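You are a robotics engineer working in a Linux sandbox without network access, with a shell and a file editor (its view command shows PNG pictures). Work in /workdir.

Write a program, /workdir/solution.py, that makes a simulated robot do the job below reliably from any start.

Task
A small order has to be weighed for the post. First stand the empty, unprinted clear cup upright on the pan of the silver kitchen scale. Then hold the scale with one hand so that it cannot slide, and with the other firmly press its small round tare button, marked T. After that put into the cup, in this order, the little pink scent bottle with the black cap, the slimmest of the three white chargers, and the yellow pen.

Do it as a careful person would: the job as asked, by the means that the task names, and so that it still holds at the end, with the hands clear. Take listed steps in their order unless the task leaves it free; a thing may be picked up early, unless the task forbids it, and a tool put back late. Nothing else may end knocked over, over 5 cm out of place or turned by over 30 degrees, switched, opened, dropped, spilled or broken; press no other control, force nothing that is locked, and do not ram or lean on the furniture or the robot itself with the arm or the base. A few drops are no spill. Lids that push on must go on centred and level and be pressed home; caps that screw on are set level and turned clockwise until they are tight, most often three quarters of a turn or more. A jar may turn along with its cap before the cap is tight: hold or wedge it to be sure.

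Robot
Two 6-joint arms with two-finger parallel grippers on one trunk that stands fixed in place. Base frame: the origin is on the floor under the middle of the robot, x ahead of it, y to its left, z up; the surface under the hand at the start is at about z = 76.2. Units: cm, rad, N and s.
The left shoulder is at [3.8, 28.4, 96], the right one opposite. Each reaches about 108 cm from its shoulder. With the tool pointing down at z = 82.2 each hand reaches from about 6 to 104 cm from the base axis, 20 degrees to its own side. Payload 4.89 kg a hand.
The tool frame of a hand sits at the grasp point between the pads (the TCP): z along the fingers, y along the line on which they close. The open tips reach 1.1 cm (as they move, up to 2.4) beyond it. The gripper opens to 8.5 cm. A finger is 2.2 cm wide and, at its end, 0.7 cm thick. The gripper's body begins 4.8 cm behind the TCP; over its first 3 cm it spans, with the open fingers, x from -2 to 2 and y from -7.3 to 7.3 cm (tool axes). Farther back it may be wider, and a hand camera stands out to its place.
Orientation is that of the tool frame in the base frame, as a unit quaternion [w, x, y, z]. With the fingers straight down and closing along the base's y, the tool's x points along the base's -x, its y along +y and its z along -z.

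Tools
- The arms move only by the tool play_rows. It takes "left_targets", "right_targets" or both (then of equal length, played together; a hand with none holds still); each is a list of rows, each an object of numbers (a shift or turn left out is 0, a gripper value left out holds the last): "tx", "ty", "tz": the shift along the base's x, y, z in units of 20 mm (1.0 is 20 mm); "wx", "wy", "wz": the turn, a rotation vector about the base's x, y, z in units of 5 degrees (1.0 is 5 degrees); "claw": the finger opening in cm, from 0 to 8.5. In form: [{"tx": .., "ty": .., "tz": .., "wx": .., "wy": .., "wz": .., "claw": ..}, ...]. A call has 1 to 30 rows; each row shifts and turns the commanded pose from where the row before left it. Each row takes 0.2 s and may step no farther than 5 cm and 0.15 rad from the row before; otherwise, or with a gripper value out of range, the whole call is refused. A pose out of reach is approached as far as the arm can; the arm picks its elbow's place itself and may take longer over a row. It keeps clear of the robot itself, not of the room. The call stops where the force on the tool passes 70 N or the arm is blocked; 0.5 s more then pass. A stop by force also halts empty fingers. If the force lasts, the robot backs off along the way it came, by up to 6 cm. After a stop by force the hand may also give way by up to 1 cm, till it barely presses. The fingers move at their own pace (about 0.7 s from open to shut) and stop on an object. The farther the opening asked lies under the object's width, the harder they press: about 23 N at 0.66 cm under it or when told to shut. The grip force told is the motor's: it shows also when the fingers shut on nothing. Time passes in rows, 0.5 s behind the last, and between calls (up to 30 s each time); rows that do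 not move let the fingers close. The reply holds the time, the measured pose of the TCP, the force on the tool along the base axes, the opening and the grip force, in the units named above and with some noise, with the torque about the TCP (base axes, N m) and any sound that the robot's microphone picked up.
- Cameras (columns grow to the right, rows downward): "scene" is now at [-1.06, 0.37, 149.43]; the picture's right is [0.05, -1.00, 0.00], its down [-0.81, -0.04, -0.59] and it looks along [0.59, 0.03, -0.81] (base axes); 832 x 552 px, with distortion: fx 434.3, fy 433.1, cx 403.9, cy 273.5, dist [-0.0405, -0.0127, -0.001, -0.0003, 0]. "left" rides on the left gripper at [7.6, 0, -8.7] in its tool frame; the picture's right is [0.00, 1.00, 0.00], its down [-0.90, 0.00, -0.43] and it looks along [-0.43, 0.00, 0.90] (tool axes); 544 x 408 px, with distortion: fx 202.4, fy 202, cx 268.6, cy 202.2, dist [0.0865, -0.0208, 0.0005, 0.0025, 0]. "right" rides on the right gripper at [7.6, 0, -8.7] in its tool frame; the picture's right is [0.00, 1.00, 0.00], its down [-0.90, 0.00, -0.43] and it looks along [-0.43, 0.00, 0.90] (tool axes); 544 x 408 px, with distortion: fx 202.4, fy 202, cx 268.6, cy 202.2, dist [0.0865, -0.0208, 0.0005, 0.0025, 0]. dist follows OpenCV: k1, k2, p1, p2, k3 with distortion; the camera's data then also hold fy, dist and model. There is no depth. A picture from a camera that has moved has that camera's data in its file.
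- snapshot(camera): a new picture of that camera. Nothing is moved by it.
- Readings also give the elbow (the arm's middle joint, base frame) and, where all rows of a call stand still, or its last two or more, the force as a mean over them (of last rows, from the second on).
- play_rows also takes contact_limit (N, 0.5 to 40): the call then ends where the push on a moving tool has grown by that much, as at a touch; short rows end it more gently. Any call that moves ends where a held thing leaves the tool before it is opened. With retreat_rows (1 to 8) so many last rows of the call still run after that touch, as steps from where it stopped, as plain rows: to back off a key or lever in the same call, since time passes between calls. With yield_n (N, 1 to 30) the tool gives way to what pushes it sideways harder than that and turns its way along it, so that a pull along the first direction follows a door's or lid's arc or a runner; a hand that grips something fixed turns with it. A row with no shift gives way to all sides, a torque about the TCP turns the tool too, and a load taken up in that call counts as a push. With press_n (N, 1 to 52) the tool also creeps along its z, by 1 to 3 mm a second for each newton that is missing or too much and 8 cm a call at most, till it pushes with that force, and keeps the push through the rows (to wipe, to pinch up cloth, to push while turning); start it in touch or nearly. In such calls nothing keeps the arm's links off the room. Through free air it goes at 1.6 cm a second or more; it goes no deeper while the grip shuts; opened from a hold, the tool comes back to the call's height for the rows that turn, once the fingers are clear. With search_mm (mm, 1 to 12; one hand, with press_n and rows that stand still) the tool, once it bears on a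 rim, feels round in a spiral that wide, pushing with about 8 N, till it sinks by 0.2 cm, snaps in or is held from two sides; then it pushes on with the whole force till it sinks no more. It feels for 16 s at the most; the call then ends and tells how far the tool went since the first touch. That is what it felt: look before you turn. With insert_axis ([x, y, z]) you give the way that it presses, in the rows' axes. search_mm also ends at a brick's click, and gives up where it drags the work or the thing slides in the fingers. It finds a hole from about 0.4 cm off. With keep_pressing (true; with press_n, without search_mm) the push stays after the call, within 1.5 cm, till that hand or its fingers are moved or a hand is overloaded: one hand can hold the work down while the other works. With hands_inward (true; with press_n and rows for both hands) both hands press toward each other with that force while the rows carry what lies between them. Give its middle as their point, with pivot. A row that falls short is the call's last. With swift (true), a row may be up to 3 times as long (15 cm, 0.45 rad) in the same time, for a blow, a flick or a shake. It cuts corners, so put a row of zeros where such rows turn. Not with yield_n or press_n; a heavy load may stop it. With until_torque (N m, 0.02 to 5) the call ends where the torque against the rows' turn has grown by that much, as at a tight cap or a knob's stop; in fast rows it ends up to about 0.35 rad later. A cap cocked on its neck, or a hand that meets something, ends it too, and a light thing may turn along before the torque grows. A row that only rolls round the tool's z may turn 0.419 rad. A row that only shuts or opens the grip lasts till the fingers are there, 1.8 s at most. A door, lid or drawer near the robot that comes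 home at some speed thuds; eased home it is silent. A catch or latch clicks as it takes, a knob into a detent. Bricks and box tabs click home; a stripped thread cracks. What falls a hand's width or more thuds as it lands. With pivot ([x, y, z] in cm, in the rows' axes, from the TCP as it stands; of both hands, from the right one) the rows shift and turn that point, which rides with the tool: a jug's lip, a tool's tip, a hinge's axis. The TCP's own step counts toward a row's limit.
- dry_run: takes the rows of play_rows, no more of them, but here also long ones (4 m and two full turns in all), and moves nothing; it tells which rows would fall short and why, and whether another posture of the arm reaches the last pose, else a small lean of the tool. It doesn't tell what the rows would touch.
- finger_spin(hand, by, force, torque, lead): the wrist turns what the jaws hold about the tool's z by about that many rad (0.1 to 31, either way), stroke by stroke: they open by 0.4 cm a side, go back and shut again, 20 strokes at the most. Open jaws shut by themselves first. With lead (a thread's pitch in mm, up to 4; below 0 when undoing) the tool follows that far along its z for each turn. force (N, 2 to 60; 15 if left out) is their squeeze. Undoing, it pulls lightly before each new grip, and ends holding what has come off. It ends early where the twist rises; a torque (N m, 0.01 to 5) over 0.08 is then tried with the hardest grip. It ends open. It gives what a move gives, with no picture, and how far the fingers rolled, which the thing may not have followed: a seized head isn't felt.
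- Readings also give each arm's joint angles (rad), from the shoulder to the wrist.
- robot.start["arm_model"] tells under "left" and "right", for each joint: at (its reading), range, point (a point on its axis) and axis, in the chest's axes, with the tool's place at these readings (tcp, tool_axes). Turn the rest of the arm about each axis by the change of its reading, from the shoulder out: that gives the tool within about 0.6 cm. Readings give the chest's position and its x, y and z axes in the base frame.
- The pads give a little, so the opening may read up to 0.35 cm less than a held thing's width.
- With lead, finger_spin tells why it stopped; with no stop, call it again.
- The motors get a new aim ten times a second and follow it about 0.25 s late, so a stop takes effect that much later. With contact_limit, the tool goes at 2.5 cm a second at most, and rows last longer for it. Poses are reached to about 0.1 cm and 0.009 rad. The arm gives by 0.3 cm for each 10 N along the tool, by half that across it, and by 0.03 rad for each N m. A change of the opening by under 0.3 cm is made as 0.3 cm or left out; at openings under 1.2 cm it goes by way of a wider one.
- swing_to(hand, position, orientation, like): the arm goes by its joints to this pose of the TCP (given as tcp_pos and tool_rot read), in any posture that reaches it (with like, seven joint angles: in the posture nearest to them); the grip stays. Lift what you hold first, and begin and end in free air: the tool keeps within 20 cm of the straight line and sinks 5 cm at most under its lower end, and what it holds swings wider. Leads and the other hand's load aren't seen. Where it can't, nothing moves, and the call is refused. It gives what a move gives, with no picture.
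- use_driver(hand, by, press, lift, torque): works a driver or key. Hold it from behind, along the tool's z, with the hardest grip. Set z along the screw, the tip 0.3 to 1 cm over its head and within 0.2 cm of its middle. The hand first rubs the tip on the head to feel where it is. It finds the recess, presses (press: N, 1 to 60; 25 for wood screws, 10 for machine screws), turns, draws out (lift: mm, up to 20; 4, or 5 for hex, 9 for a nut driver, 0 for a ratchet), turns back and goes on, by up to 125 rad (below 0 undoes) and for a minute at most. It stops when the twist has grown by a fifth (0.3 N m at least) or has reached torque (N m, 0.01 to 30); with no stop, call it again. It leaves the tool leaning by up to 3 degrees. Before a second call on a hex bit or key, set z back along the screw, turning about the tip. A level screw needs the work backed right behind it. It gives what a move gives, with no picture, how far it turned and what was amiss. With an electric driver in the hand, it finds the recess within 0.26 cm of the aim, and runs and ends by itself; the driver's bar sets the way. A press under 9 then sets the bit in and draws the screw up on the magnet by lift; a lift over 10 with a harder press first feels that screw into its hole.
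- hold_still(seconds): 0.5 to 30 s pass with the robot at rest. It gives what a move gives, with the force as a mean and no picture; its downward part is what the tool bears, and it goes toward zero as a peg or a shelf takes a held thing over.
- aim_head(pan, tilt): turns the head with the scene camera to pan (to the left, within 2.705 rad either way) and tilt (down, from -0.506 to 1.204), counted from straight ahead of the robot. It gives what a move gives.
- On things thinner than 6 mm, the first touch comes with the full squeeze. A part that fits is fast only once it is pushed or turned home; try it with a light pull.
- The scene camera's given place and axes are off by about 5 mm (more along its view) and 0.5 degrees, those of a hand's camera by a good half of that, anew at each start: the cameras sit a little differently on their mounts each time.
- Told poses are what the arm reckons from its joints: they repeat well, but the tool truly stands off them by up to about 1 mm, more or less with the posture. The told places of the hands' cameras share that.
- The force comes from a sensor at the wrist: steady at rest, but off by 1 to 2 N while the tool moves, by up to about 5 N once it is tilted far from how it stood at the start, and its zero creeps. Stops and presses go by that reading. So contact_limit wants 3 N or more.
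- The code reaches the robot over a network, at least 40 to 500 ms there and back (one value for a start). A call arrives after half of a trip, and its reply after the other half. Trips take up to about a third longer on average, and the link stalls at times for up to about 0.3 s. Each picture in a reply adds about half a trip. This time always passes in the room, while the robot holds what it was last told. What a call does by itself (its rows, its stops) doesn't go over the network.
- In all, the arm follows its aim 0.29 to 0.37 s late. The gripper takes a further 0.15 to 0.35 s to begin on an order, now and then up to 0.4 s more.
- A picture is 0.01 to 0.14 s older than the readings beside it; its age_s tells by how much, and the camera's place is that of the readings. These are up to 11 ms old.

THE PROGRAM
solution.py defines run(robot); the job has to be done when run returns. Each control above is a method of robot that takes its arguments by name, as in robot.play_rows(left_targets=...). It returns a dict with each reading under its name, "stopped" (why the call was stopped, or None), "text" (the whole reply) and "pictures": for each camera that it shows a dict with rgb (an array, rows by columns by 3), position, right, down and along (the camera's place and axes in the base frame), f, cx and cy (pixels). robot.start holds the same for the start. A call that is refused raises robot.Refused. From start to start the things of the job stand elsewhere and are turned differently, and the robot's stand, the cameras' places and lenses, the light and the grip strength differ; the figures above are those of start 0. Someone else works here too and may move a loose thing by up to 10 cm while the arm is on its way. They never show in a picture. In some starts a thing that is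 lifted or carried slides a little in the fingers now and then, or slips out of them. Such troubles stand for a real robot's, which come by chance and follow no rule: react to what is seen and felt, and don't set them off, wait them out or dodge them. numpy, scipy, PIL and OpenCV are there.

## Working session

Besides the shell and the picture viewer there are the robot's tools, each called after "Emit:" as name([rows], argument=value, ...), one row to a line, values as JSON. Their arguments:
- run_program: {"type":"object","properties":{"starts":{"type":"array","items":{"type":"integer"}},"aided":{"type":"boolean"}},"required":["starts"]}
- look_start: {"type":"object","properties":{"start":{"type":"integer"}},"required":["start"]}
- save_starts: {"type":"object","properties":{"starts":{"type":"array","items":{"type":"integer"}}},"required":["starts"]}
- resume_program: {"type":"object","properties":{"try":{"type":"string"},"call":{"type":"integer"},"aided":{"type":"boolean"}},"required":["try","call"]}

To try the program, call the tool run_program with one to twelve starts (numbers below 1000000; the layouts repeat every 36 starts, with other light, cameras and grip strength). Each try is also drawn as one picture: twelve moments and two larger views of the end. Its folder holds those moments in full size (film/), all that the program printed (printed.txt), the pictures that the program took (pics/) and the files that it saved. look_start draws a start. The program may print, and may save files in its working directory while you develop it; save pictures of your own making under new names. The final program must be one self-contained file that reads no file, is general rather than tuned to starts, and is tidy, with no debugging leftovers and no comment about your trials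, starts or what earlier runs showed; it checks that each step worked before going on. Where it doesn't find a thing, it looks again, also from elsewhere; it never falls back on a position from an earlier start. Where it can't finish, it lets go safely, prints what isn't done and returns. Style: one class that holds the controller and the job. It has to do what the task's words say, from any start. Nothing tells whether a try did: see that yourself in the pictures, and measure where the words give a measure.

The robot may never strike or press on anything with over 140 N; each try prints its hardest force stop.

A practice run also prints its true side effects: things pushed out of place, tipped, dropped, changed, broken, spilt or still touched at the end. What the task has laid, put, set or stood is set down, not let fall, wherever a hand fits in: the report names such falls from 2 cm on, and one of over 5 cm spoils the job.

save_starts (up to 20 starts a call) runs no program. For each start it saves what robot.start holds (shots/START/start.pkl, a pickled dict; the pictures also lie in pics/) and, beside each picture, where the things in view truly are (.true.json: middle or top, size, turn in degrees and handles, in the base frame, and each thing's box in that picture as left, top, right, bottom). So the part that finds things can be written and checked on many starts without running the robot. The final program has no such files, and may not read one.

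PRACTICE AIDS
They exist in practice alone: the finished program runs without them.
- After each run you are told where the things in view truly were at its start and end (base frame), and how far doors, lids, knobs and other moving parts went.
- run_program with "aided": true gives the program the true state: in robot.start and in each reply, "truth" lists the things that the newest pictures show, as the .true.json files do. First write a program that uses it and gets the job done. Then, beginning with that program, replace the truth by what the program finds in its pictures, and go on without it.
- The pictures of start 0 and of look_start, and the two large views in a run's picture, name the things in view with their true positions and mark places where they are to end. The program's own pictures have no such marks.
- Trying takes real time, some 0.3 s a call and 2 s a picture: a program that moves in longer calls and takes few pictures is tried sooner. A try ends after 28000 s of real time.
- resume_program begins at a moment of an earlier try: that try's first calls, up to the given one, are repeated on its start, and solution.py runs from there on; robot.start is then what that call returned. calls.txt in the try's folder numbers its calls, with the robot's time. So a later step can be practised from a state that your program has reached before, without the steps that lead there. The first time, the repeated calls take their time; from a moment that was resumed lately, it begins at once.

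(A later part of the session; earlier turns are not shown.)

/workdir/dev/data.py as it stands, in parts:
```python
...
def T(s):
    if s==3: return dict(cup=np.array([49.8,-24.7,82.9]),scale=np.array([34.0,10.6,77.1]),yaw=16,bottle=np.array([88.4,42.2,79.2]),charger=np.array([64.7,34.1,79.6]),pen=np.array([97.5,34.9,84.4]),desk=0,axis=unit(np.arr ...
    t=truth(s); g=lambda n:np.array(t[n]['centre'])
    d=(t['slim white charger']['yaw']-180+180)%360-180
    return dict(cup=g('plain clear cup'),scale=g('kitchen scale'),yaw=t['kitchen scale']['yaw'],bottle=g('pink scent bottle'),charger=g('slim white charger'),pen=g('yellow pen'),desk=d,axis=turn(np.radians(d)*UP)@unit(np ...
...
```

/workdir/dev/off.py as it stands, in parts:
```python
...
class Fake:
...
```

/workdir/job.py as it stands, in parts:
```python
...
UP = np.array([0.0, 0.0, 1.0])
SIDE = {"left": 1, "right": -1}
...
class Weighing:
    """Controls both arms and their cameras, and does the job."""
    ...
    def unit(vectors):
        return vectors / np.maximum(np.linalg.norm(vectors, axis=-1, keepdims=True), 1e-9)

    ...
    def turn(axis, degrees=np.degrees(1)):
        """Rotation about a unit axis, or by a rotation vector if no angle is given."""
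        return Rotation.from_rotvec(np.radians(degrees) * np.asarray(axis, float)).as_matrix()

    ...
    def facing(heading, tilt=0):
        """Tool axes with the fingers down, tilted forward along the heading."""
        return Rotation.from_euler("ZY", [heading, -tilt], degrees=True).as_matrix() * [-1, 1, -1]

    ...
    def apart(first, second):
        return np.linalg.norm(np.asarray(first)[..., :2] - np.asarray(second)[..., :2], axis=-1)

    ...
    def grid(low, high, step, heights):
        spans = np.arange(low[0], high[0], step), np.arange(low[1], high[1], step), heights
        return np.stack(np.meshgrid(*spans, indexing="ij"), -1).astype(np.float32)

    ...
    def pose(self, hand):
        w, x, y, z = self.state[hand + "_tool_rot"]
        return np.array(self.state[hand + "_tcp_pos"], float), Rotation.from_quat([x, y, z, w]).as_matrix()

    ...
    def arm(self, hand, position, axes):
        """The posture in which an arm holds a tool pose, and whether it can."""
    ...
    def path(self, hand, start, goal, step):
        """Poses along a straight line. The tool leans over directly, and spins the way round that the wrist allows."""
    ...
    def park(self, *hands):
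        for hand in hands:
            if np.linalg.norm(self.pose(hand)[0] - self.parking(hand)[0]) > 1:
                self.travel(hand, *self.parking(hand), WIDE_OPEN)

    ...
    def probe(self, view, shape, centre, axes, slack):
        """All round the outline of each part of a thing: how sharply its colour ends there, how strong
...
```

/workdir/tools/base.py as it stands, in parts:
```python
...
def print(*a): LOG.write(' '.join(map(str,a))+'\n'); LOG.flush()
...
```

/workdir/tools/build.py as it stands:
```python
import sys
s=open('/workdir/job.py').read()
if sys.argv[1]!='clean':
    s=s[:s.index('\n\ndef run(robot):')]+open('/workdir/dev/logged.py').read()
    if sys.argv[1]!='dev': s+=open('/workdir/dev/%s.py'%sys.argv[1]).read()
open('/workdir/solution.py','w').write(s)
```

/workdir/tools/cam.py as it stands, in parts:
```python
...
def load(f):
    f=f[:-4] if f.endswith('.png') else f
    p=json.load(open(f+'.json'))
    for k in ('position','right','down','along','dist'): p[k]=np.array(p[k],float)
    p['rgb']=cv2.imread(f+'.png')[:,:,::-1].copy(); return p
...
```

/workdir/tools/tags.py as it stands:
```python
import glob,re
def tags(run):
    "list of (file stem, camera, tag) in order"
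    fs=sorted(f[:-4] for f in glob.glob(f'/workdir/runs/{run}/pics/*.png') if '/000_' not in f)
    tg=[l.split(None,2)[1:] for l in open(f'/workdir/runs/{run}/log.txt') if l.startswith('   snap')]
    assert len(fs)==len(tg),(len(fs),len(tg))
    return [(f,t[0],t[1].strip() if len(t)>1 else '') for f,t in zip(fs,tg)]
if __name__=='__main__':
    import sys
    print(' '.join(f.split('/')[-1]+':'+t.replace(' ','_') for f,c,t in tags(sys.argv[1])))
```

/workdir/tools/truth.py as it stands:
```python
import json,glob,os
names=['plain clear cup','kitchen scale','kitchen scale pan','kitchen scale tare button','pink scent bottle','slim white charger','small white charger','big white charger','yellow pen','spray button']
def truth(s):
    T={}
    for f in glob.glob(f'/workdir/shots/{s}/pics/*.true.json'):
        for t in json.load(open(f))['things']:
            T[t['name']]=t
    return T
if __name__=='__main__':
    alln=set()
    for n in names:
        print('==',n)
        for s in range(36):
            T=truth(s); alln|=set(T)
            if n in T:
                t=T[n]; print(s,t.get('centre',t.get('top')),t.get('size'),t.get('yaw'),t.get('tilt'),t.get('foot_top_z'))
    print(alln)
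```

```bash
cd /workdir; cat > dev/probe.py <<'EOF'

class Probe(Logged):
    def rows(s, hand, stations, step=30):
        poses = [s.pose(hand)]
        for st in stations: poses += s.path(hand, poses[-1], st, 4.0)[1:][::-1][::4][::-1]
        rows = []
        for before, after in zip(poses, poses[1:]):
            spin = Rotation.from_matrix(after[1] @ before[1].T).as_rotvec(degrees=True)
            rows.append(dict(zip(("tx", "ty", "tz", "wx", "wy", "wz"), np.r_[(after[0] - before[0]) / 2, spin / 5].tolist())))
        return rows
    def work(s):
        s.park(*SIDE)
        def ax(z, heading):
            z = s.unit(np.array(z, float)); lean = np.arccos(-z[2]) * s.unit(np.cross(z, UP)); return s.turn(lean) @ s.facing(heading)
        for p, a in (((25.2, 16.9, 98), ax((.29, -.25, -.92), -40)), ((8.19, -23.3, 105), ax((.19, .45, -.87), 67)), ((50, -10, 90), s.facing(0)), ((120, -10, 90), s.facing(0)), ((48, 45, 112), s.facing(40))):
            t = time.time()
            try:
                o = s.robot.dry_run(right_targets=s.rows('right', [(np.array(p, float), a)]))
                print({k: v for k, v in o.items() if k != 'pictures'}, time.time() - t)
            except Exception as e: print('EXC', repr(e))
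        print(s.state)
def run(robot): Probe(robot).work()
EOF
python tools/build.py probe
```

```text
(no output)
```

Emit:
run_program(starts=[1049], aided=true)

```text
start 1049: the program ran to its end; ended at 6 s after 7 calls; force stops 0; side effects: none; picture: runs/016_start1049/film.png
truly, at the start (base frame, cm): plain clear cup middle [29.4, -29.8, 82.9], turned -171.0 degrees; kitchen scale pan top [32.0, 7.0, 78.0], turned -173.0 degrees; kitchen scale middle [31.8, 8.8, 77.1], turned -173.0 degrees; kitchen scale tare button middle [25.3, 16.6, 78.1], slid to -0.0 (shut 0.0, open 0.2); pink scent bottle middle [83.4, 37.2, 79.2], turned -90.0 degrees; slim white charger middle [59.7, 29.1, 79.6], turned 180.0 degrees; yellow pen middle [92.5, 29.9, 84.4], turned -91.0 degrees; spray button middle [80.7, 32.0, 98.0], slid to -0.0 (shut 0.0, open 0.6); big mostly teal gum bag middle [65.0, 44.2, 82.5], turned -90.0 degrees; gum packet middle [55.6, -12.0, 76.9], turned -83.0 degrees; gum packet middle [52.7, -12.0, 76.9], turned -81.0 degrees; white gum tray middle [57.0, -12.0, 77.7], turned -90.0 degrees; gum packet middle [58.5, -12.0, 76.9], turned -92.0 degrees; big white charger middle [66.5, 25.9, 81.2], turned -149.0 degrees; gum packet middle [55.6, -17.9, 76.9], turned -92.0 degrees; charger cable plug middle [70.1, 28.0, 81.2], turned -149.0 degrees
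truly, at the end (base frame, cm): plain clear cup middle [29.4, -29.8, 82.9], turned -171.0 degrees; kitchen scale pan top [32.0, 7.0, 78.0], turned -173.0 degrees; kitchen scale middle [31.8, 8.8, 77.1], turned -173.0 degrees; kitchen scale tare button middle [25.3, 16.6, 78.1], slid to -0.0 (shut 0.0, open 0.2); pink scent bottle middle [83.4, 37.2, 79.2], turned -90.0 degrees; slim white charger middle [59.7, 29.1, 79.6], turned 180.0 degrees; yellow pen middle [92.5, 29.9, 84.4], turned -91.0 degrees; big mostly teal gum bag middle [65.0, 44.2, 82.5], turned -90.0 degrees; gum packet middle [66.1, 62.5, 82.3], turned -62.0 degrees; calculator middle [57.0, -58.0, 77.2], turned -98.0 degrees; flat empty bag middle [56.1, -44.0, 76.4]; gum packet middle [69.2, 61.0, 82.5], turned -72.0 degrees; gum packet middle [63.3, 59.0, 78.3], turned 150.0 degrees; gum packet middle [68.3, 62.6, 82.0], turned 170.0 degrees; gum packet middle [62.8, 64.2, 79.5], turned -74.0 degrees; gum packet middle [68.0, 61.9, 81.2], turned 140.0 degrees
truly, parts that move: kitchen scale tare button slides from 0 (shut) to 2 (open) mm: -0 at the start, -0 to -0 on the way, -0 at the end; spray button slides from 0 (shut) to 6 (open) mm: -0 at the start, -0 to -0 on the way, -0 at the end
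elbow': [-0.51, -37.21, 137.72], "right joints allow a turn about the tool's z of": [3.491, -2.443], 'chest position': [-0.0, 0.01, 96.0], 'chest axes': [[1.0, -0.0001, 0.0], [0.0001, 1.0, 0.0], [0.0, 0.0, 1.0]], 'head pan, tilt': [-0.286, 0.998], 'truth': [{'name': 'plain clear cup', 'centre': [29.4, -29.8, 82.9], 'size': [10.5, 10.5, 13.4], 'yaw': -171.0, 'tilt': 0, 'foot_top_z': [76.2, 89.6]}, {'name': 'kitchen scale pan', 'top': [32.0, 7.0, 78.0], 'size': [14.6, 14.0], 'yaw': -173.0}, {'name': 'kitchen scale', 'centre': [31.8, 8.8, 77.1], 'size': [17.0, 22.0, 1.8], 'yaw': -173.0, 'tilt': 0, 'foot_top_z': [76.2, 78.0]}, {'name': 'kitchen scale tare button', 'centre': [25.3, 16.6, 78.1], 'handles': [[25.3, 16.6, 78.3]], 'moves': 'slides', 'axis': [0.0, 0.0, -1.0], 'now': -0.0, 'shut_open': [0.0, 0.2]}, {'name': 'pink scent bottle', 'centre': [83.4, 37.2, 79.2], 'size': [2.5, 2.5, 6.0], 'yaw': -90.0, 'tilt': 0, 'foot_top_z': [76.2, 82.2]}, {'name': 'slim white charger', 'centre': [59.7, 29.1, 79.6], 'size': [6.0, 2.6, 2.0], 'yaw': 180.0, 'tilt': 0, 'foot_top_z': [78.6, 80.6]}, {'name': 'yellow pen', 'centre': [92.5, 29.9, 84.4], 'size': [1.1, 1.1, 15.5], 'yaw': -91.0, 'tilt': 13, 'foot_top_z': [76.7, 92.1]}, {'name': 'big mostly teal gum bag', 'centre': [65.0, 44.2, 82.5], 'size': [11.7, 14.2, 9.1], 'yaw': -90.0, 'tilt': 0, 'foot_top_z': [78.0, 87.1]}, {'name': 'gum packet', 'centre': [66.1, 62.5, 82.3], 'size': [5.0, 2.0, 0.6], 'yaw': -62.0, 'tilt': 17, 'foot_top_z': [81.5, 83.1]}, {'name': 'calculator', 'centre': [57.0, -58.0, 77.2], 'size': [10.0, 14.5, 2.0], 'yaw': -98.0, 'tilt': 0, 'foot_top_z': [76.2, 78.2]}, {'name': 'flat empty bag', 'centre': [56.1, -44.0, 76.4], 'corners': [[62.7, -47.6, 76.4], [62.2, -39.5, 76.4], [49.2, -40.4, 76.4], [49.8, -48.5, 76.4]], 'top_z':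 76.7}, {'name': 'gum packet', 'centre': [69.2, 61.0, 82.5], 'size': [5.0, 2.0, 0.6], 'yaw': -72.0, 'tilt': 8, 'foot_top_z': [81.8, 83.1]}, {'name': 'gum packet', 'centre': [63.3, 59.0, 78.3], 'size': [5.0, 2.0, 0.6], 'yaw': 150.0, 'tilt': 180, 'foot_top_z': [78.0, 78.6]}, {'name': 'gum packet', 'centre': [68.3, 62.6, 82.0], 'size': [5.0, 2.0, 0.6], 'yaw': 170.0, 'tilt': 172, 'foot_top_z': [81.4, 82.5]}, {'name': 'gum packet', 'centre': [62.8, 64.2, 79.5], 'size': [5.0, 2.0, 0.6], 'yaw': -74.0, 'tilt': 159, 'foot_top_z': [78.4, 80.5]}, {'name': 'gum packet', 'centre': [68.0, 61.9, 81.2], 'size': [5.0, 2.0, 0.6], 'yaw': 140.0, 'tilt': 172, 'foot_top_z': [80.7, 81.7]}], 'pictures': {}}
```

```bash
cd /workdir; cut -c1-1500 runs/016_start1049/printed.txt
```

```text
{'stopped': None, 'text': 'right hand would fall short: row 5 (row 5: the arm would meet the other arm; short by 2.9 cm and 0.035 rad; no clear posture reaches the last pose from here; it does with the tool turned by [0.175, 0.192, 0.0] rad about the base axes)', 'right hand would fall short': 'row 5 (row 5: the arm would meet the other arm; short by 2.9 cm and 0.035 rad; no clear posture reaches the last pose from here; it does with the tool turned by [0.175, 0.192, 0.0] rad about the base axes)', 'truth': [{'name': 'plain clear cup', 'centre': [29.4, -29.8, 82.9], 'size': [10.5, 10.5, 13.4], 'yaw': -171.0, 'tilt': 0, 'foot_top_z': [76.2, 89.6]}, {'name': 'kitchen scale pan', 'top': [32.0, 7.0, 78.0], 'size': [14.6, 14.0], 'yaw': -173.0}, {'name': 'kitchen scale', 'centre': [31.8, 8.8, 77.1], 'size': [17.0, 22.0, 1.8], 'yaw': -173.0, 'tilt': 0, 'foot_top_z': [76.2, 78.0]}, {'name': 'kitchen scale tare button', 'centre': [25.3, 16.6, 78.1], 'handles': [[25.3, 16.6, 78.3]], 'moves': 'slides', 'axis': [0.0, 0.0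, -1.0], 'now': -0.0, 'shut_open': [0.0, 0.2]}, {'name': 'pink scent bottle', 'centre': [83.4, 37.2, 79.2], 'size': [2.5, 2.5, 6.0], 'yaw': -90.0, 'tilt': 0, 'foot_top_z': [76.2, 82.2]}, {'name': 'slim white charger', 'centre': [59.7, 29.1, 79.6], 'size': [6.0, 2.6, 2.0], 'yaw': 180.0, 'tilt': 0, 'foot_top_z': [78.6, 80.6]}, {'name': 'yellow pen', 'centre': [92.5, 29.9, 84.4], 'size': [1.1, 1.1, 15.5], 'yaw': -91.0, 'tilt': 13, 'foot_top_z': [76.7, 92.1]}, {'name': 'big m
{'stopped': None, 'text': "right hand would fall short: row 3, 4 (row 3: the arm would meet the robot's body; short by 5.1 cm and 0.14 rad; no clear posture reaches the last pose from here; it does with the tool turned by [-0.087, -0.209, -0.122] rad about the base axes)", 'right hand would fall short': "row 3, 4 (row 3: the arm would meet the robot's body; short by 5.1 cm and 0.14 rad; no clear posture reaches the last pose from here; it does with the tool turned by [-0.087, -0.209, -0.122] rad about the base axes)", 'truth': [{'name': 'plain clear cup', 'centre': [29.4, -29.8, 82.9], 'size': [10.5, 10.5, 13.4], 'yaw': -171.0, 'tilt': 0, 'foot_top_z': [76.2, 89.6]}, {'name': 'kitchen scale pan', 'top': [32.0, 7.0, 78.0], 'size': [14.6, 14.0], 'yaw': -173.0}, {'name': 'kitchen scale', 'centre': [31.8, 8.8, 77.1], 'size': [17.0, 22.0, 1.8], 'yaw': -173.0, 'tilt': 0, 'foot_top_z': [76.2, 78.0]}, {'name': 'kitchen scale tare button', 'centre': [25.3, 16.6, 78.1], 'handles': [[25.3, 16.6, 78.3]], 'moves': 'slides', 'axis': [0.0, 0.0, -1.0], 'now': -0.0, 'shut_open': [0.0, 0.2]}, {'name': 'pink scent bottle', 'centre': [83.4, 37.2, 79.2], 'size': [2.5, 2.5, 6.0], 'yaw': -90.0, 'tilt': 0, 'foot_top_z': [76.2, 82.2]}, {'name': 'slim white charger', 'centre': [59.7, 29.1, 79.6], 'size': [6.0, 2.6, 2.0], 'yaw':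 180.0, 'tilt': 0, 'foot_top_z': [78.6, 80.6]}, {'name': 'yellow pen', 'centre': [92.5, 29.9, 84.4], 'size': [1.1, 1.1, 15.5], 'yaw': -91.0, 'tilt': 13, 'foot_top_z': [76.7, 92.
{'stopped': None, 'text': 'every row is in reach', 'every row is in reach': '', 'truth': [{'name': 'plain clear cup', 'centre': [29.4, -29.8, 82.9], 'size': [10.5, 10.5, 13.4], 'yaw': -171.0, 'tilt': 0, 'foot_top_z': [76.2, 89.6]}, {'name': 'kitchen scale pan', 'top': [32.0, 7.0, 78.0], 'size': [14.6, 14.0], 'yaw': -173.0}, {'name': 'kitchen scale', 'centre': [31.8, 8.8, 77.1], 'size': [17.0, 22.0, 1.8], 'yaw': -173.0, 'tilt': 0, 'foot_top_z': [76.2, 78.0]}, {'name': 'kitchen scale tare button', 'centre': [25.3, 16.6, 78.1], 'handles': [[25.3, 16.6, 78.3]], 'moves': 'slides', 'axis': [0.0, 0.0, -1.0], 'now': -0.0, 'shut_open': [0.0, 0.2]}, {'name': 'pink scent bottle', 'centre': [83.4, 37.2, 79.2], 'size': [2.5, 2.5, 6.0], 'yaw': -90.0, 'tilt': 0, 'foot_top_z': [76.2, 82.2]}, {'name': 'slim white charger', 'centre': [59.7, 29.1, 79.6], 'size': [6.0, 2.6, 2.0], 'yaw': 180.0, 'tilt': 0, 'foot_top_z': [78.6, 80.6]}, {'name': 'yellow pen', 'centre': [92.5, 29.9, 84.4], 'size': [1.1, 1.1, 15.5], 'yaw': -91.0, 'tilt': 13, 'foot_top_z': [76.7, 92.1]}, {'name': 'big mostly teal gum bag', 'centre': [65.0, 44.2, 82.5], 'size': [11.7, 14.2, 9.1], 'yaw': -90.0, 'tilt': 0, 'foot_top_z': [78.0, 87.1]}, {'name': 'gum packet', 'centre': [66.1, 62.5, 82.3], 'size': [5.0, 2.0, 0.6], 'yaw': -62.0, 'tilt': 17, 'foot_top_z': [81.5, 83.1]}, {'name': 'calculator', 'centre': [57.0, -58.0, 77.2], 'size': [10.0, 14.5, 2.0], 'yaw': -98.0, 'tilt': 0, 'foot_top_z': [76.2, 78.2]}, {'name': 'flat empty bag
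{'stopped': None, 'text': 'right hand would fall short: row 4, 5, 6 (row 4: joint 3 at its end (1 is at the shoulder); short by 1.1 cm and 0.0 rad; no clear posture reaches the last pose from here)', 'right hand would fall short': 'row 4, 5, 6 (row 4: joint 3 at its end (1 is at the shoulder); short by 1.1 cm and 0.0 rad; no clear posture reaches the last pose from here)', 'truth': [{'name': 'plain clear cup', 'centre': [29.4, -29.8, 82.9], 'size': [10.5, 10.5, 13.4], 'yaw': -171.0, 'tilt': 0, 'foot_top_z': [76.2, 89.6]}, {'name': 'kitchen scale pan', 'top': [32.0, 7.0, 78.0], 'size': [14.6, 14.0], 'yaw': -173.0}, {'name': 'kitchen scale', 'centre': [31.8, 8.8, 77.1], 'size': [17.0, 22.0, 1.8], 'yaw': -173.0, 'tilt': 0, 'foot_top_z': [76.2, 78.0]}, {'name': 'kitchen scale tare button', 'centre': [25.3, 16.6, 78.1], 'handles': [[25.3, 16.6, 78.3]], 'moves': 'slides', 'axis': [0.0, 0.0, -1.0], 'now': -0.0, 'shut_open': [0.0, 0.2]}, {'name': 'pink scent bottle', 'centre': [83.4, 37.2, 79.2], 'size': [2.5, 2.5, 6.0], 'yaw': -90.0, 'tilt': 0, 'foot_top_z': [76.2, 82.2]}, {'name': 'slim white charger', 'centre': [59.7, 29.1, 79.6], 'size': [6.0, 2.6, 2.0], 'yaw': 180.0, 'tilt': 0, 'foot_top_z': [78.6, 80.6]}, {'name': 'yellow pen', 'centre': [92.5, 29.9, 84.4], 'size': [1.1, 1.1, 15.5], 'yaw': -91.0, 'tilt': 13, 'foot_top_z': [76.7, 92.1]}, {'name': 'big mostly teal gum bag', 'centre': [65.0, 44.2, 82.5], 'size': [11.7, 14.2, 9.1], 'yaw': -90.0, 'tilt': 0, 'foot_top_z': [78.0, 87.1
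{'stopped': None, 'text': 'right hand would fall short: row 6, 7 (row 6: joint 3 at its end (1 is at the shoulder); short by 0.7 cm and 0.0 rad; no clear posture reaches the last pose from here)', 'right hand would fall short': 'row 6, 7 (row 6: joint 3 at its end (1 is at the shoulder); short by 0.7 cm and 0.0 rad; no clear posture reaches the last pose from here)', 'truth': [{'name': 'plain clear cup', 'centre': [29.4, -29.8, 82.9], 'size': [10.5, 10.5, 13.4], 'yaw': -171.0, 'tilt': 0, 'foot_top_z': [76.2, 89.6]}, {'name': 'kitchen scale pan', 'top': [32.0, 7.0, 78.0], 'size': [14.6, 14.0], 'yaw': -173.0}, {'name': 'kitchen scale', 'centre': [31.8, 8.8, 77.1], 'size': [17.0, 22.0, 1.8], 'yaw': -173.0, 'tilt': 0, 'foot_top_z': [76.2, 78.0]}, {'name': 'kitchen scale tare button', 'centre': [25.3, 16.6, 78.1], 'handles': [[25.3, 16.6, 78.3]], 'moves': 'slides', 'axis': [0.0, 0.0, -1.0], 'now': -0.0, 'shut_open': [0.0, 0.2]}, {'name': 'pink scent bottle', 'centre': [83.4, 37.2, 79.2], 'size': [2.5, 2.5, 6.0], 'yaw': -90.0, 'tilt': 0, 'foot_top_z': [76.2, 82.2]}, {'name': 'slim white charger', 'centre': [59.7, 29.1, 79.6], 'size': [6.0, 2.6, 2.0], 'yaw': 180.0, 'tilt': 0, 'foot_top_z': [78.6, 80.6]}, {'name': 'yellow pen', 'centre': [92.5, 29.9, 84.4], 'size': [1.1, 1.1, 15.5], 'yaw': -91.0, 'tilt': 13, 'foot_top_z': [76.7, 92.1]}, {'name': 'big mostly teal gum bag', 'centre': [65.0, 44.2, 82.5], 'size': [11.7, 14.2, 9.1], 'yaw': -90.0, 'tilt': 0, 'foot_top_z': [78.0, 87.1]}, {'
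{'stopped': None, 'text': "time_s: 4.7\nleft_tcp_pos: [47.98, 52.01, 111.96]\nleft_tool_rot: [0.0, 0.0, 1.0, 0.0]\nleft_wrist_force: [0.0, 0.0, -0.4]\nleft_torque: [-0.01, -0.02, 0.0]\nleft_opening: 8.51\nleft_grip_force: 0.1\nleft_joint angles: [-0.55, -0.192, 0.0, 1.803, 1.611, 1.571, -0.548]\nleft_elbow: [-0.61, 37.2, 137.69]\nright_tcp_pos: [48.01, -52.03, 111.96]\nright_tool_rot: [0.001, 0.0, 1.0, 0.002]\nright_wrist_force: [0.2, 0.1, 0.1]\nright_torque: [-0.03, 0.06, 0.0]\nright_opening: 8.51\nright_grip_force: 0.0\nright_joint angles: [-0.552, -0.192, 0.0, 1.801, 1.609, 1.567, -0.553]\nright_elbow: [-0.51, -37.21, 137.72]\nright joints allow a turn about the tool's z of: [3.491, -2.443]\nchest position: [-0.0, 0.01, 96.0]\nchest axes: [[1.0, -0.0001, 0.0], [0.0001, 1.0, 0.0], [0.0, 0.0, 1.0]]\nhead pan, tilt: [-0.286, 0.998]", 'time_s': 4.7, 'left_tcp_pos': [47.98, 52.01, 111.96], 'left_tool_rot': [0.0, 0.0, 1.0, 0.0], 'left_wrist_force': [0.0, 0.0, -0.4], 'left_torque': [-0.01, -0.02, 0.0], 'left_opening': 8.51, 'left_grip_force': 0.1, 'left_joint angles': [-0.55, -0.192, 0.0, 1.803, 1.611, 1.571, -0.548], 'left_elbow': [-0.61, 37.2, 137.69], 'right_tcp_pos': [48.01, -52.03, 111.96], 'right_tool_rot': [0.001, 0.0, 1.0, 0.002], 'right_wrist_force': [0.2, 0.1, 0.1], 'right_torque': [-0.03, 0.06, 0.0], 'right_opening': 8.51, 'right_grip_force': 0.0, 'right_joint angles': [-0.552, -0.192, 0.0, 1.801, 1.609, 1.567, -0.553], 'right_elbow': [-0.51, -37.21, 137.72], "right jo
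```

```bash
cd /workdir; cat > dev/probe.py <<'EOF'

class Probe(Logged):
    def rows(s, hand, stations, step=30):
        poses = [s.pose(hand)]
        for st in stations: poses += s.path(hand, poses[-1], st, 4.0)[1:][::-1][::4][::-1]
        rows = []
        for before, after in zip(poses, poses[1:]):
            spin = Rotation.from_matrix(after[1] @ before[1].T).as_rotvec(degrees=True)
            rows.append(dict(zip(("tx", "ty", "tz", "wx", "wy", "wz"), np.r_[(after[0] - before[0]) / 2, spin / 5].tolist())))
        return rows
    def work(s):
        s.park(*SIDE)
        rng = np.random.default_rng(int(abs(s.robot.start['left_tcp_pos'][0]) * 100)); out = []; t = time.time()
        while len(out) < 900 and time.time() - t < 420:
            p = rng.uniform((12, -45, 80), (42, 32, 108)); a = s.facing(rng.uniform(0, 360), rng.uniform(-40, 40))
            if not s.arm('right', p, a).fits: continue
            far = p * [1, 1, 0] + [18, 0, 105]
            R = s.rows('right', [(far, a), (p, a)] if s.arm('right', far, a).fits else [(p, a)])
            try: o = s.robot.dry_run(right_targets=R)['text']
            except Exception as e: o = repr(e)
            out.append((p, a, len(R), o))
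        print(len(out), time.time() - t)
        pickle.dump(out, open('probe.pkl', 'wb'))
def run(robot): Probe(robot).work()
EOF
python tools/build.py probe; cat dev/data.py | head -40
```

```text
from vis0 import *
import pickle
from truth import truth
M=pickle.load(open('/workdir/dev/mounts.pkl','rb'))
def T(s):
    if s==3: return dict(cup=np.array([49.8,-24.7,82.9]),scale=np.array([34.0,10.6,77.1]),yaw=16,bottle=np.array([88.4,42.2,79.2]),charger=np.array([64.7,34.1,79.6]),pen=np.array([97.5,34.9,84.4]),desk=0,axis=unit(np.array([.117,-.19,.975])))
    t=truth(s); g=lambda n:np.array(t[n]['centre'])
    d=(t['slim white charger']['yaw']-180+180)%360-180
    return dict(cup=g('plain clear cup'),scale=g('kitchen scale'),yaw=t['kitchen scale']['yaw'],bottle=g('pink scent bottle'),charger=g('slim white charger'),pen=g('yellow pen'),desk=d,axis=turn(np.radians(d)*UP)@unit(np.array([.117,-.19,.975])))
def views(run,pred):
    return [make(f,M.get((run,c),np.zeros(6))) for f,c,t in tags(run) if pred(c,t)]
```

Emit:
run_program(starts=[1049,1056], aided=true)

```text
start 1049: the program ran to its end; ended at 139 s after 902 calls; force stops 0; side effects: none; picture: runs/017_start1049/film.png
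truly, at the start (base frame, cm): plain clear cup middle [29.4, -29.8, 82.9], turned -171.0 degrees; kitchen scale pan top [32.0, 7.0, 78.0], turned -173.0 degrees; kitchen scale middle [31.8, 8.8, 77.1], turned -173.0 degrees; kitchen scale tare button middle [25.3, 16.6, 78.1], slid to -0.0 (shut 0.0, open 0.2); pink scent bottle middle [83.4, 37.2, 79.2], turned -90.0 degrees; slim white charger middle [59.7, 29.1, 79.6], turned 180.0 degrees; yellow pen middle [92.5, 29.9, 84.4], turned -91.0 degrees; spray button middle [80.7, 32.0, 98.0], slid to -0.0 (shut 0.0, open 0.6); big mostly teal gum bag middle [65.0, 44.2, 82.5], turned -90.0 degrees; gum packet middle [55.6, -12.0, 76.9], turned -83.0 degrees; gum packet middle [52.7, -12.0, 76.9], turned -81.0 degrees; white gum tray middle [57.0, -12.0, 77.7], turned -90.0 degrees; gum packet middle [58.5, -12.0, 76.9], turned -92.0 degrees; big white charger middle [66.5, 25.9, 81.2], turned -149.0 degrees; gum packet middle [55.6, -17.9, 76.9], turned -92.0 degrees; charger cable plug middle [70.1, 28.0, 81.2], turned -149.0 degrees
truly, at the end (base frame, cm): plain clear cup middle [29.4, -29.8, 82.9], turned -171.0 degrees; kitchen scale pan top [32.0, 7.0, 78.0], turned -173.0 degrees; kitchen scale middle [31.8, 8.8, 77.1], turned -173.0 degrees; kitchen scale tare button middle [25.3, 16.6, 78.1], slid to -0.0 (shut 0.0, open 0.2); pink scent bottle middle [83.4, 37.2, 79.2], turned -90.0 degrees; slim white charger middle [59.7, 29.1, 79.6], turned 180.0 degrees; yellow pen middle [92.5, 29.9, 84.4], turned -91.0 degrees; big mostly teal gum bag middle [65.0, 44.2, 82.5], turned -90.0 degrees; gum packet middle [66.1, 62.5, 82.3], turned -62.0 degrees; calculator middle [57.0, -58.0, 77.2], turned -98.0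 degrees; flat empty bag middle [56.1, -44.0, 76.4]; gum packet middle [69.2, 61.0, 82.5], turned -72.0 degrees; gum packet middle [63.3, 59.0, 78.3], turned 150.0 degrees; gum packet middle [68.3, 62.6, 82.0], turned 170.0 degrees; gum packet middle [62.8, 64.2, 79.5], turned -74.0 degrees; gum packet middle [68.0, 61.9, 81.2], turned 140.0 degrees
truly, parts that move: kitchen scale tare button slides from 0 (shut) to 2 (open) mm: -0 at the start, -0 to -0 on the way, -0 at the end; spray button slides from 0 (shut) to 6 (open) mm: -0 at the start, -0 to -0 on the way, -0 at the end
900 220.8973627090454

start 1056: the program ran to its end; ended at 80 s after 902 calls; force stops 0; side effects: none; picture: runs/017_start1056/film.png
truly, at the start (base frame, cm): plain clear cup middle [38.3, -45.3, 82.9], turned -174.0 degrees; kitchen scale pan top [32.2, -5.0, 78.0], turned -104.0 degrees; kitchen scale middle [30.5, -4.6, 77.1], turned -104.0 degrees; kitchen scale tare button middle [20.8, -7.9, 78.1], slid to -0.0 (shut 0.0, open 0.2); pink scent bottle middle [83.4, 37.2, 79.2], turned -90.0 degrees; slim white charger middle [59.7, 29.1, 79.6], turned 180.0 degrees; yellow pen middle [92.5, 29.9, 84.4], turned -91.0 degrees; small white charger middle [59.3, 20.4, 80.5], turned 80.0 degrees; long coiled cable middle [58.5, 20.0, 80.0], turned -90.0 degrees; spray button middle [80.7, 32.0, 98.0], slid to -0.0 (shut 0.0, open 0.6); narrow coiled cable middle [53.7, 22.5, 78.4], turned 90.0 degrees; gum packet middle [52.6, -17.9, 76.9], turned -93.0 degrees; gum packet middle [55.5, -17.9, 76.9], turned -92.0 degrees; vitamin box middle [70.0, 17.2, 81.4], turned -93.0 degrees; big white charger middle [66.5, 25.8, 81.2], turned -149.0 degrees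; silver tin middle [60.4, 17.8, 77.9], turned -90.0 degrees
truly, at the end (base frame, cm): plain clear cup middle [38.3, -45.3, 82.9], turned -174.0 degrees; kitchen scale pan top [32.2, -5.0, 78.0], turned -104.0 degrees; kitchen scale middle [30.5, -4.6, 77.1], turned -104.0 degrees; kitchen scale tare button middle [20.8, -7.9, 78.1], slid to -0.0 (shut 0.0, open 0.2); pink scent bottle middle [83.4, 37.2, 79.2], turned -90.0 degrees; slim white charger middle [59.7, 29.1, 79.6], turned 180.0 degrees; yellow pen middle [92.5, 29.9, 84.4], turned -91.0 degrees; big mostly teal gum bag middle [65.1, 44.1, 82.5], turned -90.0 degrees; gum packet middle [66.2, 62.5, 82.3], turned -62.0 degrees; calculator middle [57.0, -58.0, 77.2], turned -98.0 degrees; flat empty bag middle [56.1, -44.0, 76.4]; gum packet middle [69.2, 61.0, 82.5], turned -72.0 degrees; gum packet middle [63.3, 59.0, 78.3], turned 150.0 degrees; gum packet middle [62.9, 64.2, 79.5], turned -74.0 degrees; gum packet middle [68.3, 62.6, 82.0], turned 170.0 degrees; gum packet middle [68.1, 61.9, 81.2], turned 140.0 degrees
truly, parts that move: kitchen scale tare button slides from 0 (shut) to 2 (open) mm: -0 at the start, -0 to -0 on the way, -0 at the end; spray button slides from 0 (shut) to 6 (open) mm: -0 at the start, -0 to -0 on the way, -0 at the end
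900 180.0844268798828
```

```bash
cd /workdir; export OMP_NUM_THREADS=1 OPENBLAS_NUM_THREADS=1; cat > dev/t10.py <<'EOF'
from off import *
from collections import Counter
D=sum((pickle.load(open(f'/workdir/runs/017_start{s}/probe.pkl','rb')) for s in (1049,1056)),[])
J=Weighing(Fake(5))
def why(o):
    if 'every row' in o: return 'ok'
    m=re.search(r'\(row \d+: ([^;]*);',o); return (m.group(1) if m else o[:60])+(' END' if 'no clear posture' in o else ' PATH')
print(Counter(why(d[3]) for d in D))
X=[]
for p,a,n,o in D:
    A=J.arm('right',p,a); X.append((why(o),p,A.joints[3],A.joints[2],A.joints[1],a))
import matplotlib; matplotlib.use('Agg'); import matplotlib.pyplot as plt
fig,ax=plt.subplots(2,3,figsize=(18,12))
for k,(nm,i) in enumerate((('tcp',1),('wrist',2),('bend',3))):
    for w,c in (('ok','g'),("the arm would meet the robot's body END",'r'),('the arm would meet the other arm END','b')):
        P=np.array([x[i] for x in X if x[0]==w]); ax[0,k].plot(P[:,1],P[:,0],'.',c=c,ms=4); ax[1,k].plot(np.hypot(P[:,0],P[:,1]),P[:,2],'.',c=c,ms=4)
    P=np.array([x[i] for x in X if x[0] not in('ok',"the arm would meet the robot's body END",'the arm would meet the other arm END')]); ax[0,k].plot(P[:,1],P[:,0],'kx',ms=4)
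    ax[0,k].set_title(nm); ax[0,k].set_aspect(1); ax[0,k].invert_xaxis(); ax[0,k].grid(); ax[1,k].grid()
plt.tight_layout(); plt.savefig('/tmp/a.png',dpi=80)
for s in range(36):
    try: t=T(s); print(s,t['scale'][:2],t['yaw'],t['cup'][:2],t['desk'],t['bottle'][:2])
    except Exception as e: pass
EOF
cd dev; python t10.py
```

```text
Counter({'ok': 1473, 'the arm would meet the other arm END': 179, "the arm would meet the robot's body END": 132, "the arm can't take that pose from this posture END": 13, "the arm would meet the robot's body PATH": 1, 'joint 6 at its end (1 is at the shoulder) END': 1, 'the arm would meet the other arm PATH': 1})Traceback (most recent call last):
  File "/workdir/dev/t10.py", line 12, in <module>
    import matplotlib; matplotlib.use('Agg'); import matplotlib.pyplot as plt
    ^^^^^^^^^^^^^^^^^
ModuleNotFoundError: No module named 'matplotlib'
```

View /tmp/a.png

```text
The path /tmp/a.png does not exist. Please provide a valid path.
```

```bash
cd /workdir; export OMP_NUM_THREADS=1 OPENBLAS_NUM_THREADS=1; python - <<'EOF'
s=open('dev/t10.py').read()
a=s.index('import matplotlib'); b=s.index('for s in range(36)')
s=s[:a]+'''im=np.full((1000,1500,3),255,np.uint8)
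C={'ok':(0,170,0),"the arm would meet the robot's body END":(0,0,255),'the arm would meet the other arm END':(255,0,0)}
for k in range(3):
    for g in range(-60,61,10):
        cv2.line(im,(int(500*k+250-g*4),0),(int(500*k+250-g*4),400),(220,220,220)); cv2.line(im,(500*k,int(320-g*4)),(500*k+500,int(320-g*4)),(220,220,220) if g else (0,0,0))
    for g in range(0,71,10):
        cv2.line(im,(500*k+g*7,500),(500*k+g*7,1000),(220,220,220)); cv2.line(im,(500*k,1000-g*7),(500*k+500,1000-g*7),(220,220,220))
    for x in X:
        P=x[k+1]; c=C.get(x[0],(0,0,0))
        cv2.circle(im,(int(500*k+250-P[1]*4),int(320-P[0]*4)),2,c,-1)
        cv2.circle(im,(int(500*k+np.hypot(*P[:2])*7),int(1000-(P[2]-70)*7)),2,c,-1)
cv2.imwrite('/tmp/a.png',im)
'''+s[b:]
open('dev/t10.py','w').write(s)
EOF
cd dev; python t10.py
```

```text
Counter({'ok': 1473, 'the arm would meet the other arm END': 179, "the arm would meet the robot's body END": 132, "the arm can't take that pose from this posture END": 13, "the arm would meet the robot's body PATH": 1, 'joint 6 at its end (1 is at the shoulder) END': 1, 'the arm would meet the other arm PATH': 1})
0 [ 29.6 -10.3] 171.0 [ 41.7 -31.1] 0.0 [83.4 37.2]
1 [32.7  4.1] 152.0 [ 35.1 -34.1] 0.0 [83.4 37.2]
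2 [30.7 -7.3] 81.0 [ 34.2 -28.5] 0.0 [83.4 32.2]
3 [34.  10.6] 16 [ 49.8 -24.7] 0 [88.4 42.2]
4 [ 41.4 -20.9] -164.0 [ 47.  -48.5] 0.0 [88.4 32.2]
6 [33.5 -2.7] 174.0 [ 38.4 -42.5] 0.0 [83.4 37.2]
8 [32.1  6.6] 57.0 [ 34.9 -28.2] 0.0 [83.4 37.2]
9 [ 38.4 -10.3] 10.0 [ 38.7 -35.1] 0.0 [83.4 37.2]
10 [31.8  6.6] 80.0 [ 27.4 -22.3] 0.0 [83.4 32.2]
12 [30.5 -4.6] -104.0 [ 38.3 -45.3] 0.0 [83.4 37.2]
13 [30.6 -7.3] 147.0 [ 30.6 -32.8] 0.0 [83.4 32.2]
14 [38.3  5.6] 26.0 [ 42.9 -37. ] 0.0 [88.4 37.2]
15 [38.3 -0.1] 172.0 [ 32.  -30.9] 0.0 [83.4 32.2]
17 [ 73.3 -18. ] 141.0 [ 96.5 -48.7] 45.0 [82.2 42.9]
18 [37.2  8. ] -19.0 [ 47.6 -30.5] 0.0 [88.4 37.2]
20 [29.8 -3.9] -4.0 [ 42.3 -30.4] 0.0 [83.4 37.2]
22 [31.6 -3.8] 23.0 [ 30.8 -34.9] 0.0 [83.4 32.2]
23 [31.2  8.6] -33.0 [ 31.2 -42.9] 0.0 [83.4 32.2]
25 [31.1  5.9] -77.0 [ 41.1 -32.6] 0.0 [83.4 37.2]
26 [39.2  9.8] -162.0 [ 37.1 -42.8] 0.0 [88.4 37.2]
27 [29.2  9.8] -21.0 [ 25.6 -28.2] 0.0 [83.4 37.2]
28 [30.2  2. ] -155.0 [ 28.8 -36. ] 0.0 [83.4 37.2]
29 [36.8 11.6] -136.0 [ 42.  -23.2] 0.0 [88.4 42.2]
30 [34.6  7.2] 73.0 [ 26.8 -24.2] 0.0 [83.4 37.2]
31 [37.3  7. ] 178.0 [ 31.  -36.4] 0.0 [83.4 37.2]
33 [33.5  1.1] -86.0 [ 34.6 -37.2] 0.0 [88.4 42.2]
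34 [32.8  1. ] -1.0 [ 35.4 -41.4] 0.0 [83.4 37.2]
35 [39.  5.] -28.0 [ 43.6 -30.2] 0.0 [88.4 42.2]
```

View /tmp/a.png

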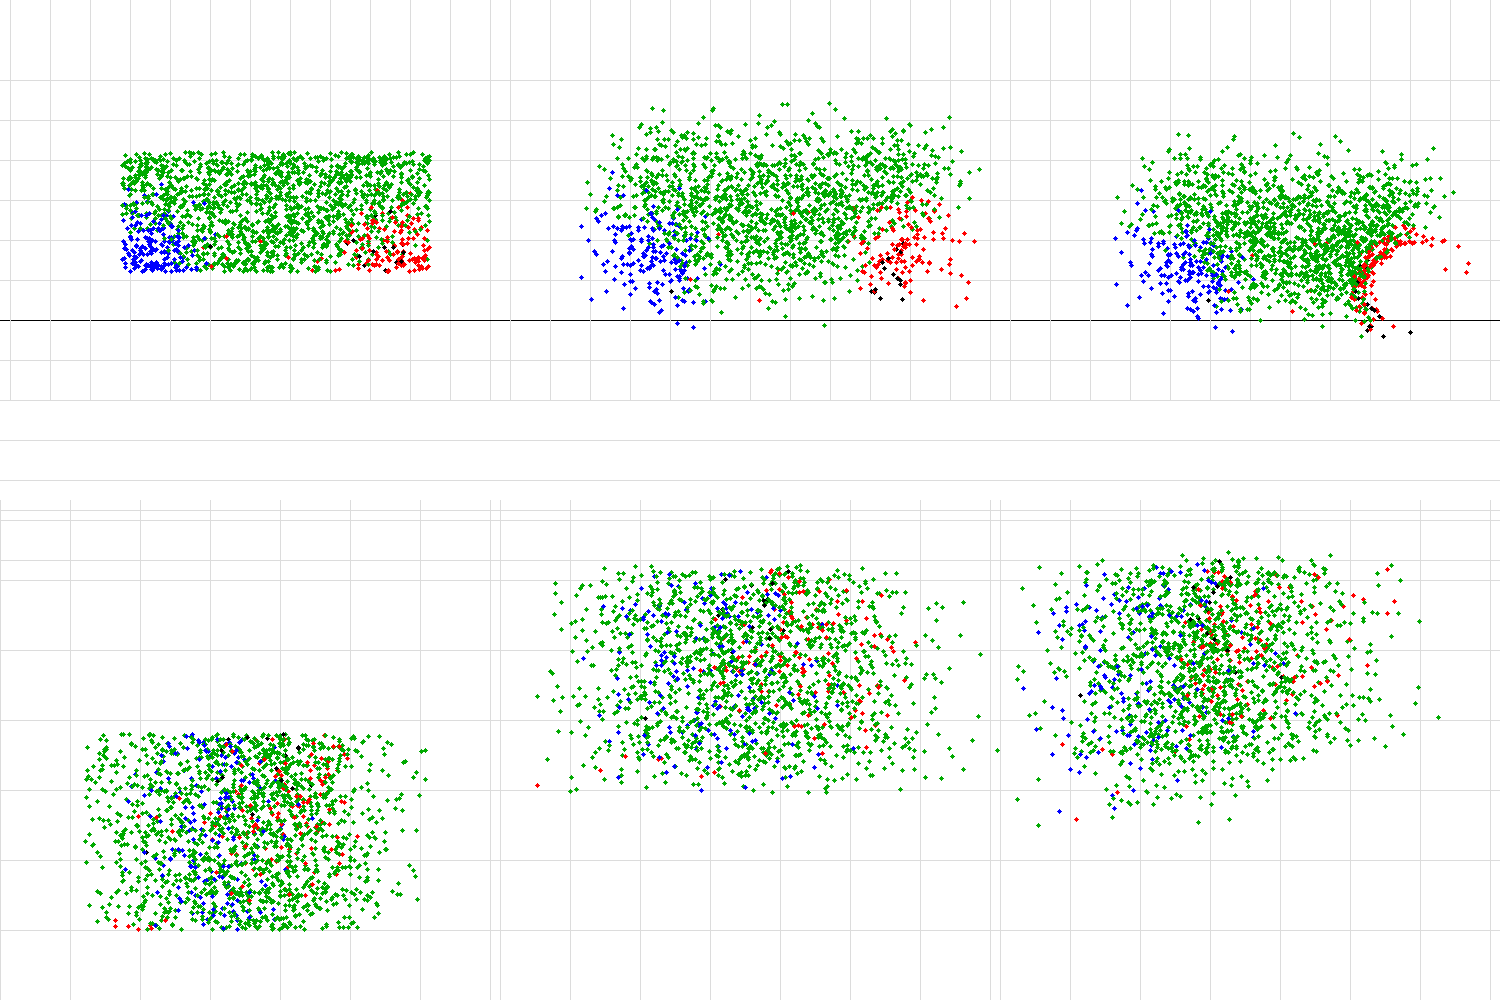

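```bash
cd /workdir/dev; export OMP_NUM_THREADS=1 OPENBLAS_NUM_THREADS=1; cat > t11.py <<'EOF'
from off import *
from scipy.optimize import differential_evolution as de
D=sum((pickle.load(open(f'/workdir/runs/017_start{s}/probe.pkl','rb')) for s in (1049,1056)),[])
J=Weighing(Fake(5))
def why(o):
    if 'every row' in o: return 'ok'
    m=re.search(r'\(row \d+: ([^;]*);',o); return m.group(1)
W=np.array([why(d[3]) for d in D]); 
A=[J.arm('right',p,a) for p,a,n,o in D]
tcp=np.array([d[0] for d in D]); wr=np.array([a.joints[3] for a in A]); bend=np.array([a.joints[2] for a in A]); camp=np.array([d[0]+d[1]@[8,0,-10] for d in D]); mid=np.array([d[0]+d[1]@[0,0,-8] for d in D])
ok=W=='ok'
for nm,bad,c0 in (('own',np.array(['body' in w or 'posture' in w for w in W]),(4,-35)),('other',np.array(['other' in w for w in W]),(4,32))):
  for names,pts in ((('tcp','wrist'),(tcp,wr)),(('mid','wrist','bend'),(mid,wr,bend)),(('mid','wrist','bend','cam'),(mid,wr,bend,camp))):
    def m(x): return np.min([J.apart(p,x[:2])-r for p,r in zip(pts,x[2:])],0)
    def loss(x):
        v=m(x); return 4*np.logaddexp(0,v[bad]).sum()+np.logaddexp(0,-v[ok]).sum()
    r=de(loss,[(c0[0]-12,c0[0]+12),(c0[1]-12,c0[1]+12)]+[(5,35)]*len(pts),seed=1,maxiter=80); v=m(r.x)
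    print(nm,names,r.x,'missed',(v[bad]>0).sum(),'of',bad.sum(),'worst',np.sort(v[bad])[-12:],'false',(v[ok]<0).sum())
    if len(pts)==3:
        for i in np.nonzero(bad&(v>2))[0]: print('    ',tcp[i],D[i][1][:,2],D[i][1][:,0],wr[i],D[i][3][28:110])
EOF
python t11.py
```

```text
own ('tcp', 'wrist') [ -8.   -43.3   32.26  32.51] missed 16 of 146 worst [ 1.54  2.13  2.16  2.37  2.59  5.03  8.84  9.2  10.36 24.69 24.8  28.48] false 69
own ('mid', 'wrist', 'bend') [ -8.   -43.34  34.12  31.02  15.51] missed 14 of 146 worst [ 0.85  1.61  2.33  2.87  3.75  3.9   8.92 10.72 11.89 23.53 24.2  27.63] false 64
     [18.03 11.59 80.58] [ 0.03 -0.15 -0.99] [ 0.19 -0.97  0.15] [ 17.34  15.17 104.5 ]  row 7 (row 7: the arm would meet the robot's body; short by 1.1 cm and 0.0 rad; n
     [20.93  5.76 80.2 ] [-0.01 -0.09 -1.  ] [ 0.16  0.98 -0.09] [ 21.28   7.89 104.3 ]  row 6 (row 6: the arm would meet the robot's body; short by 0.8 cm and 0.0 rad; n
     [ 29.62 -39.25  98.2 ] [ 0.15  0.43 -0.89] [-0.29 -0.84 -0.46] [ 26.07 -49.73 119.72]  row 5 (row 5: the arm would meet the robot's body; short by 1.1 cm and 0.0 rad; n
     [ 15.45 -17.82  81.39] [-0.47 -0.13 -0.87] [-0.84 -0.23  0.49] [ 26.82 -14.68 102.52]  row 5 (row 5: the arm would meet the robot's body; short by 0.3 cm and 0.0 rad; n
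     [19.62 -2.65 80.07] [ 0.29  0.18 -0.94] [0.8  0.5  0.34] [ 12.58  -7.02 102.81]  row 8 (row 8: the arm would meet the robot's body; short by 0.4 cm and 0.017 rad;
     [ 28.1  -30.26  91.48] [-0.05  0.38 -0.93] [-0.12  0.92  0.38] [ 29.33 -39.34 113.88]  row 6 (row 6: the arm would meet the robot's body; short by 0.4 cm and 0.0 rad; n
     [15.45  5.9  80.57] [ 0.44  0.34 -0.83] [0.65 0.51 0.56] [  4.87  -2.4  100.69]  row 9 (row 9: the arm would meet the robot's body; short by 2.0 cm and 0.105 rad;
     [15.62 -9.66 80.45] [-0.45  0.05 -0.89] [-0.88  0.09  0.46] [ 26.63 -10.8  101.97]  row 5 (row 5: the arm would meet the robot's body; short by 1.3 cm and 0.0 rad; n
     [ 29.94 -38.11  89.55] [ 0.14  0.24 -0.96] [0.47 0.84 0.28] [ 26.63 -43.96 112.79]  row 7 (row 7: the arm would meet the robot's body; short by 1.0 cm and 0.0 rad; n
     [13.35  9.62 81.37] [ 0.14 -0.22 -0.97] [ 0.52 -0.82  0.26] [ 10.04  14.86 104.76]  row 7 (row 7: the arm would meet the robot's body; short by 0.3 cm and 0.0 rad; n
own ('mid', 'wrist', 'bend', 'cam') [ -8.   -43.39  34.13  31.01  21.73  22.64] missed 14 of 146 worst [ 0.88  1.62  2.32  2.87  3.75  3.93  8.95 10.58 11.95 23.56 24.24 27.67] false 64
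other ('tcp', 'wrist') [ 6.07 32.43 20.83 17.34] missed 6 of 180 worst [-0.62 -0.47 -0.23 -0.2  -0.14 -0.11  0.07  0.21  0.4   0.75  1.    1.01] false 45
other ('mid', 'wrist', 'bend') [ 9.23 30.85 18.46 13.51 10.02] missed 5 of 180 worst [-1.12 -0.99 -0.9  -0.67 -0.38 -0.32 -0.08  0.33  0.34  0.65  0.97  1.22] false 31
other ('mid', 'wrist', 'bend', 'cam') [ 9.52 30.82 18.12 13.35  7.79 11.68] missed 6 of 180 worst [-1.13 -1.1  -1.05 -0.97 -0.82 -0.48  0.    0.19  0.39  0.42  1.04  1.42] false 29
```

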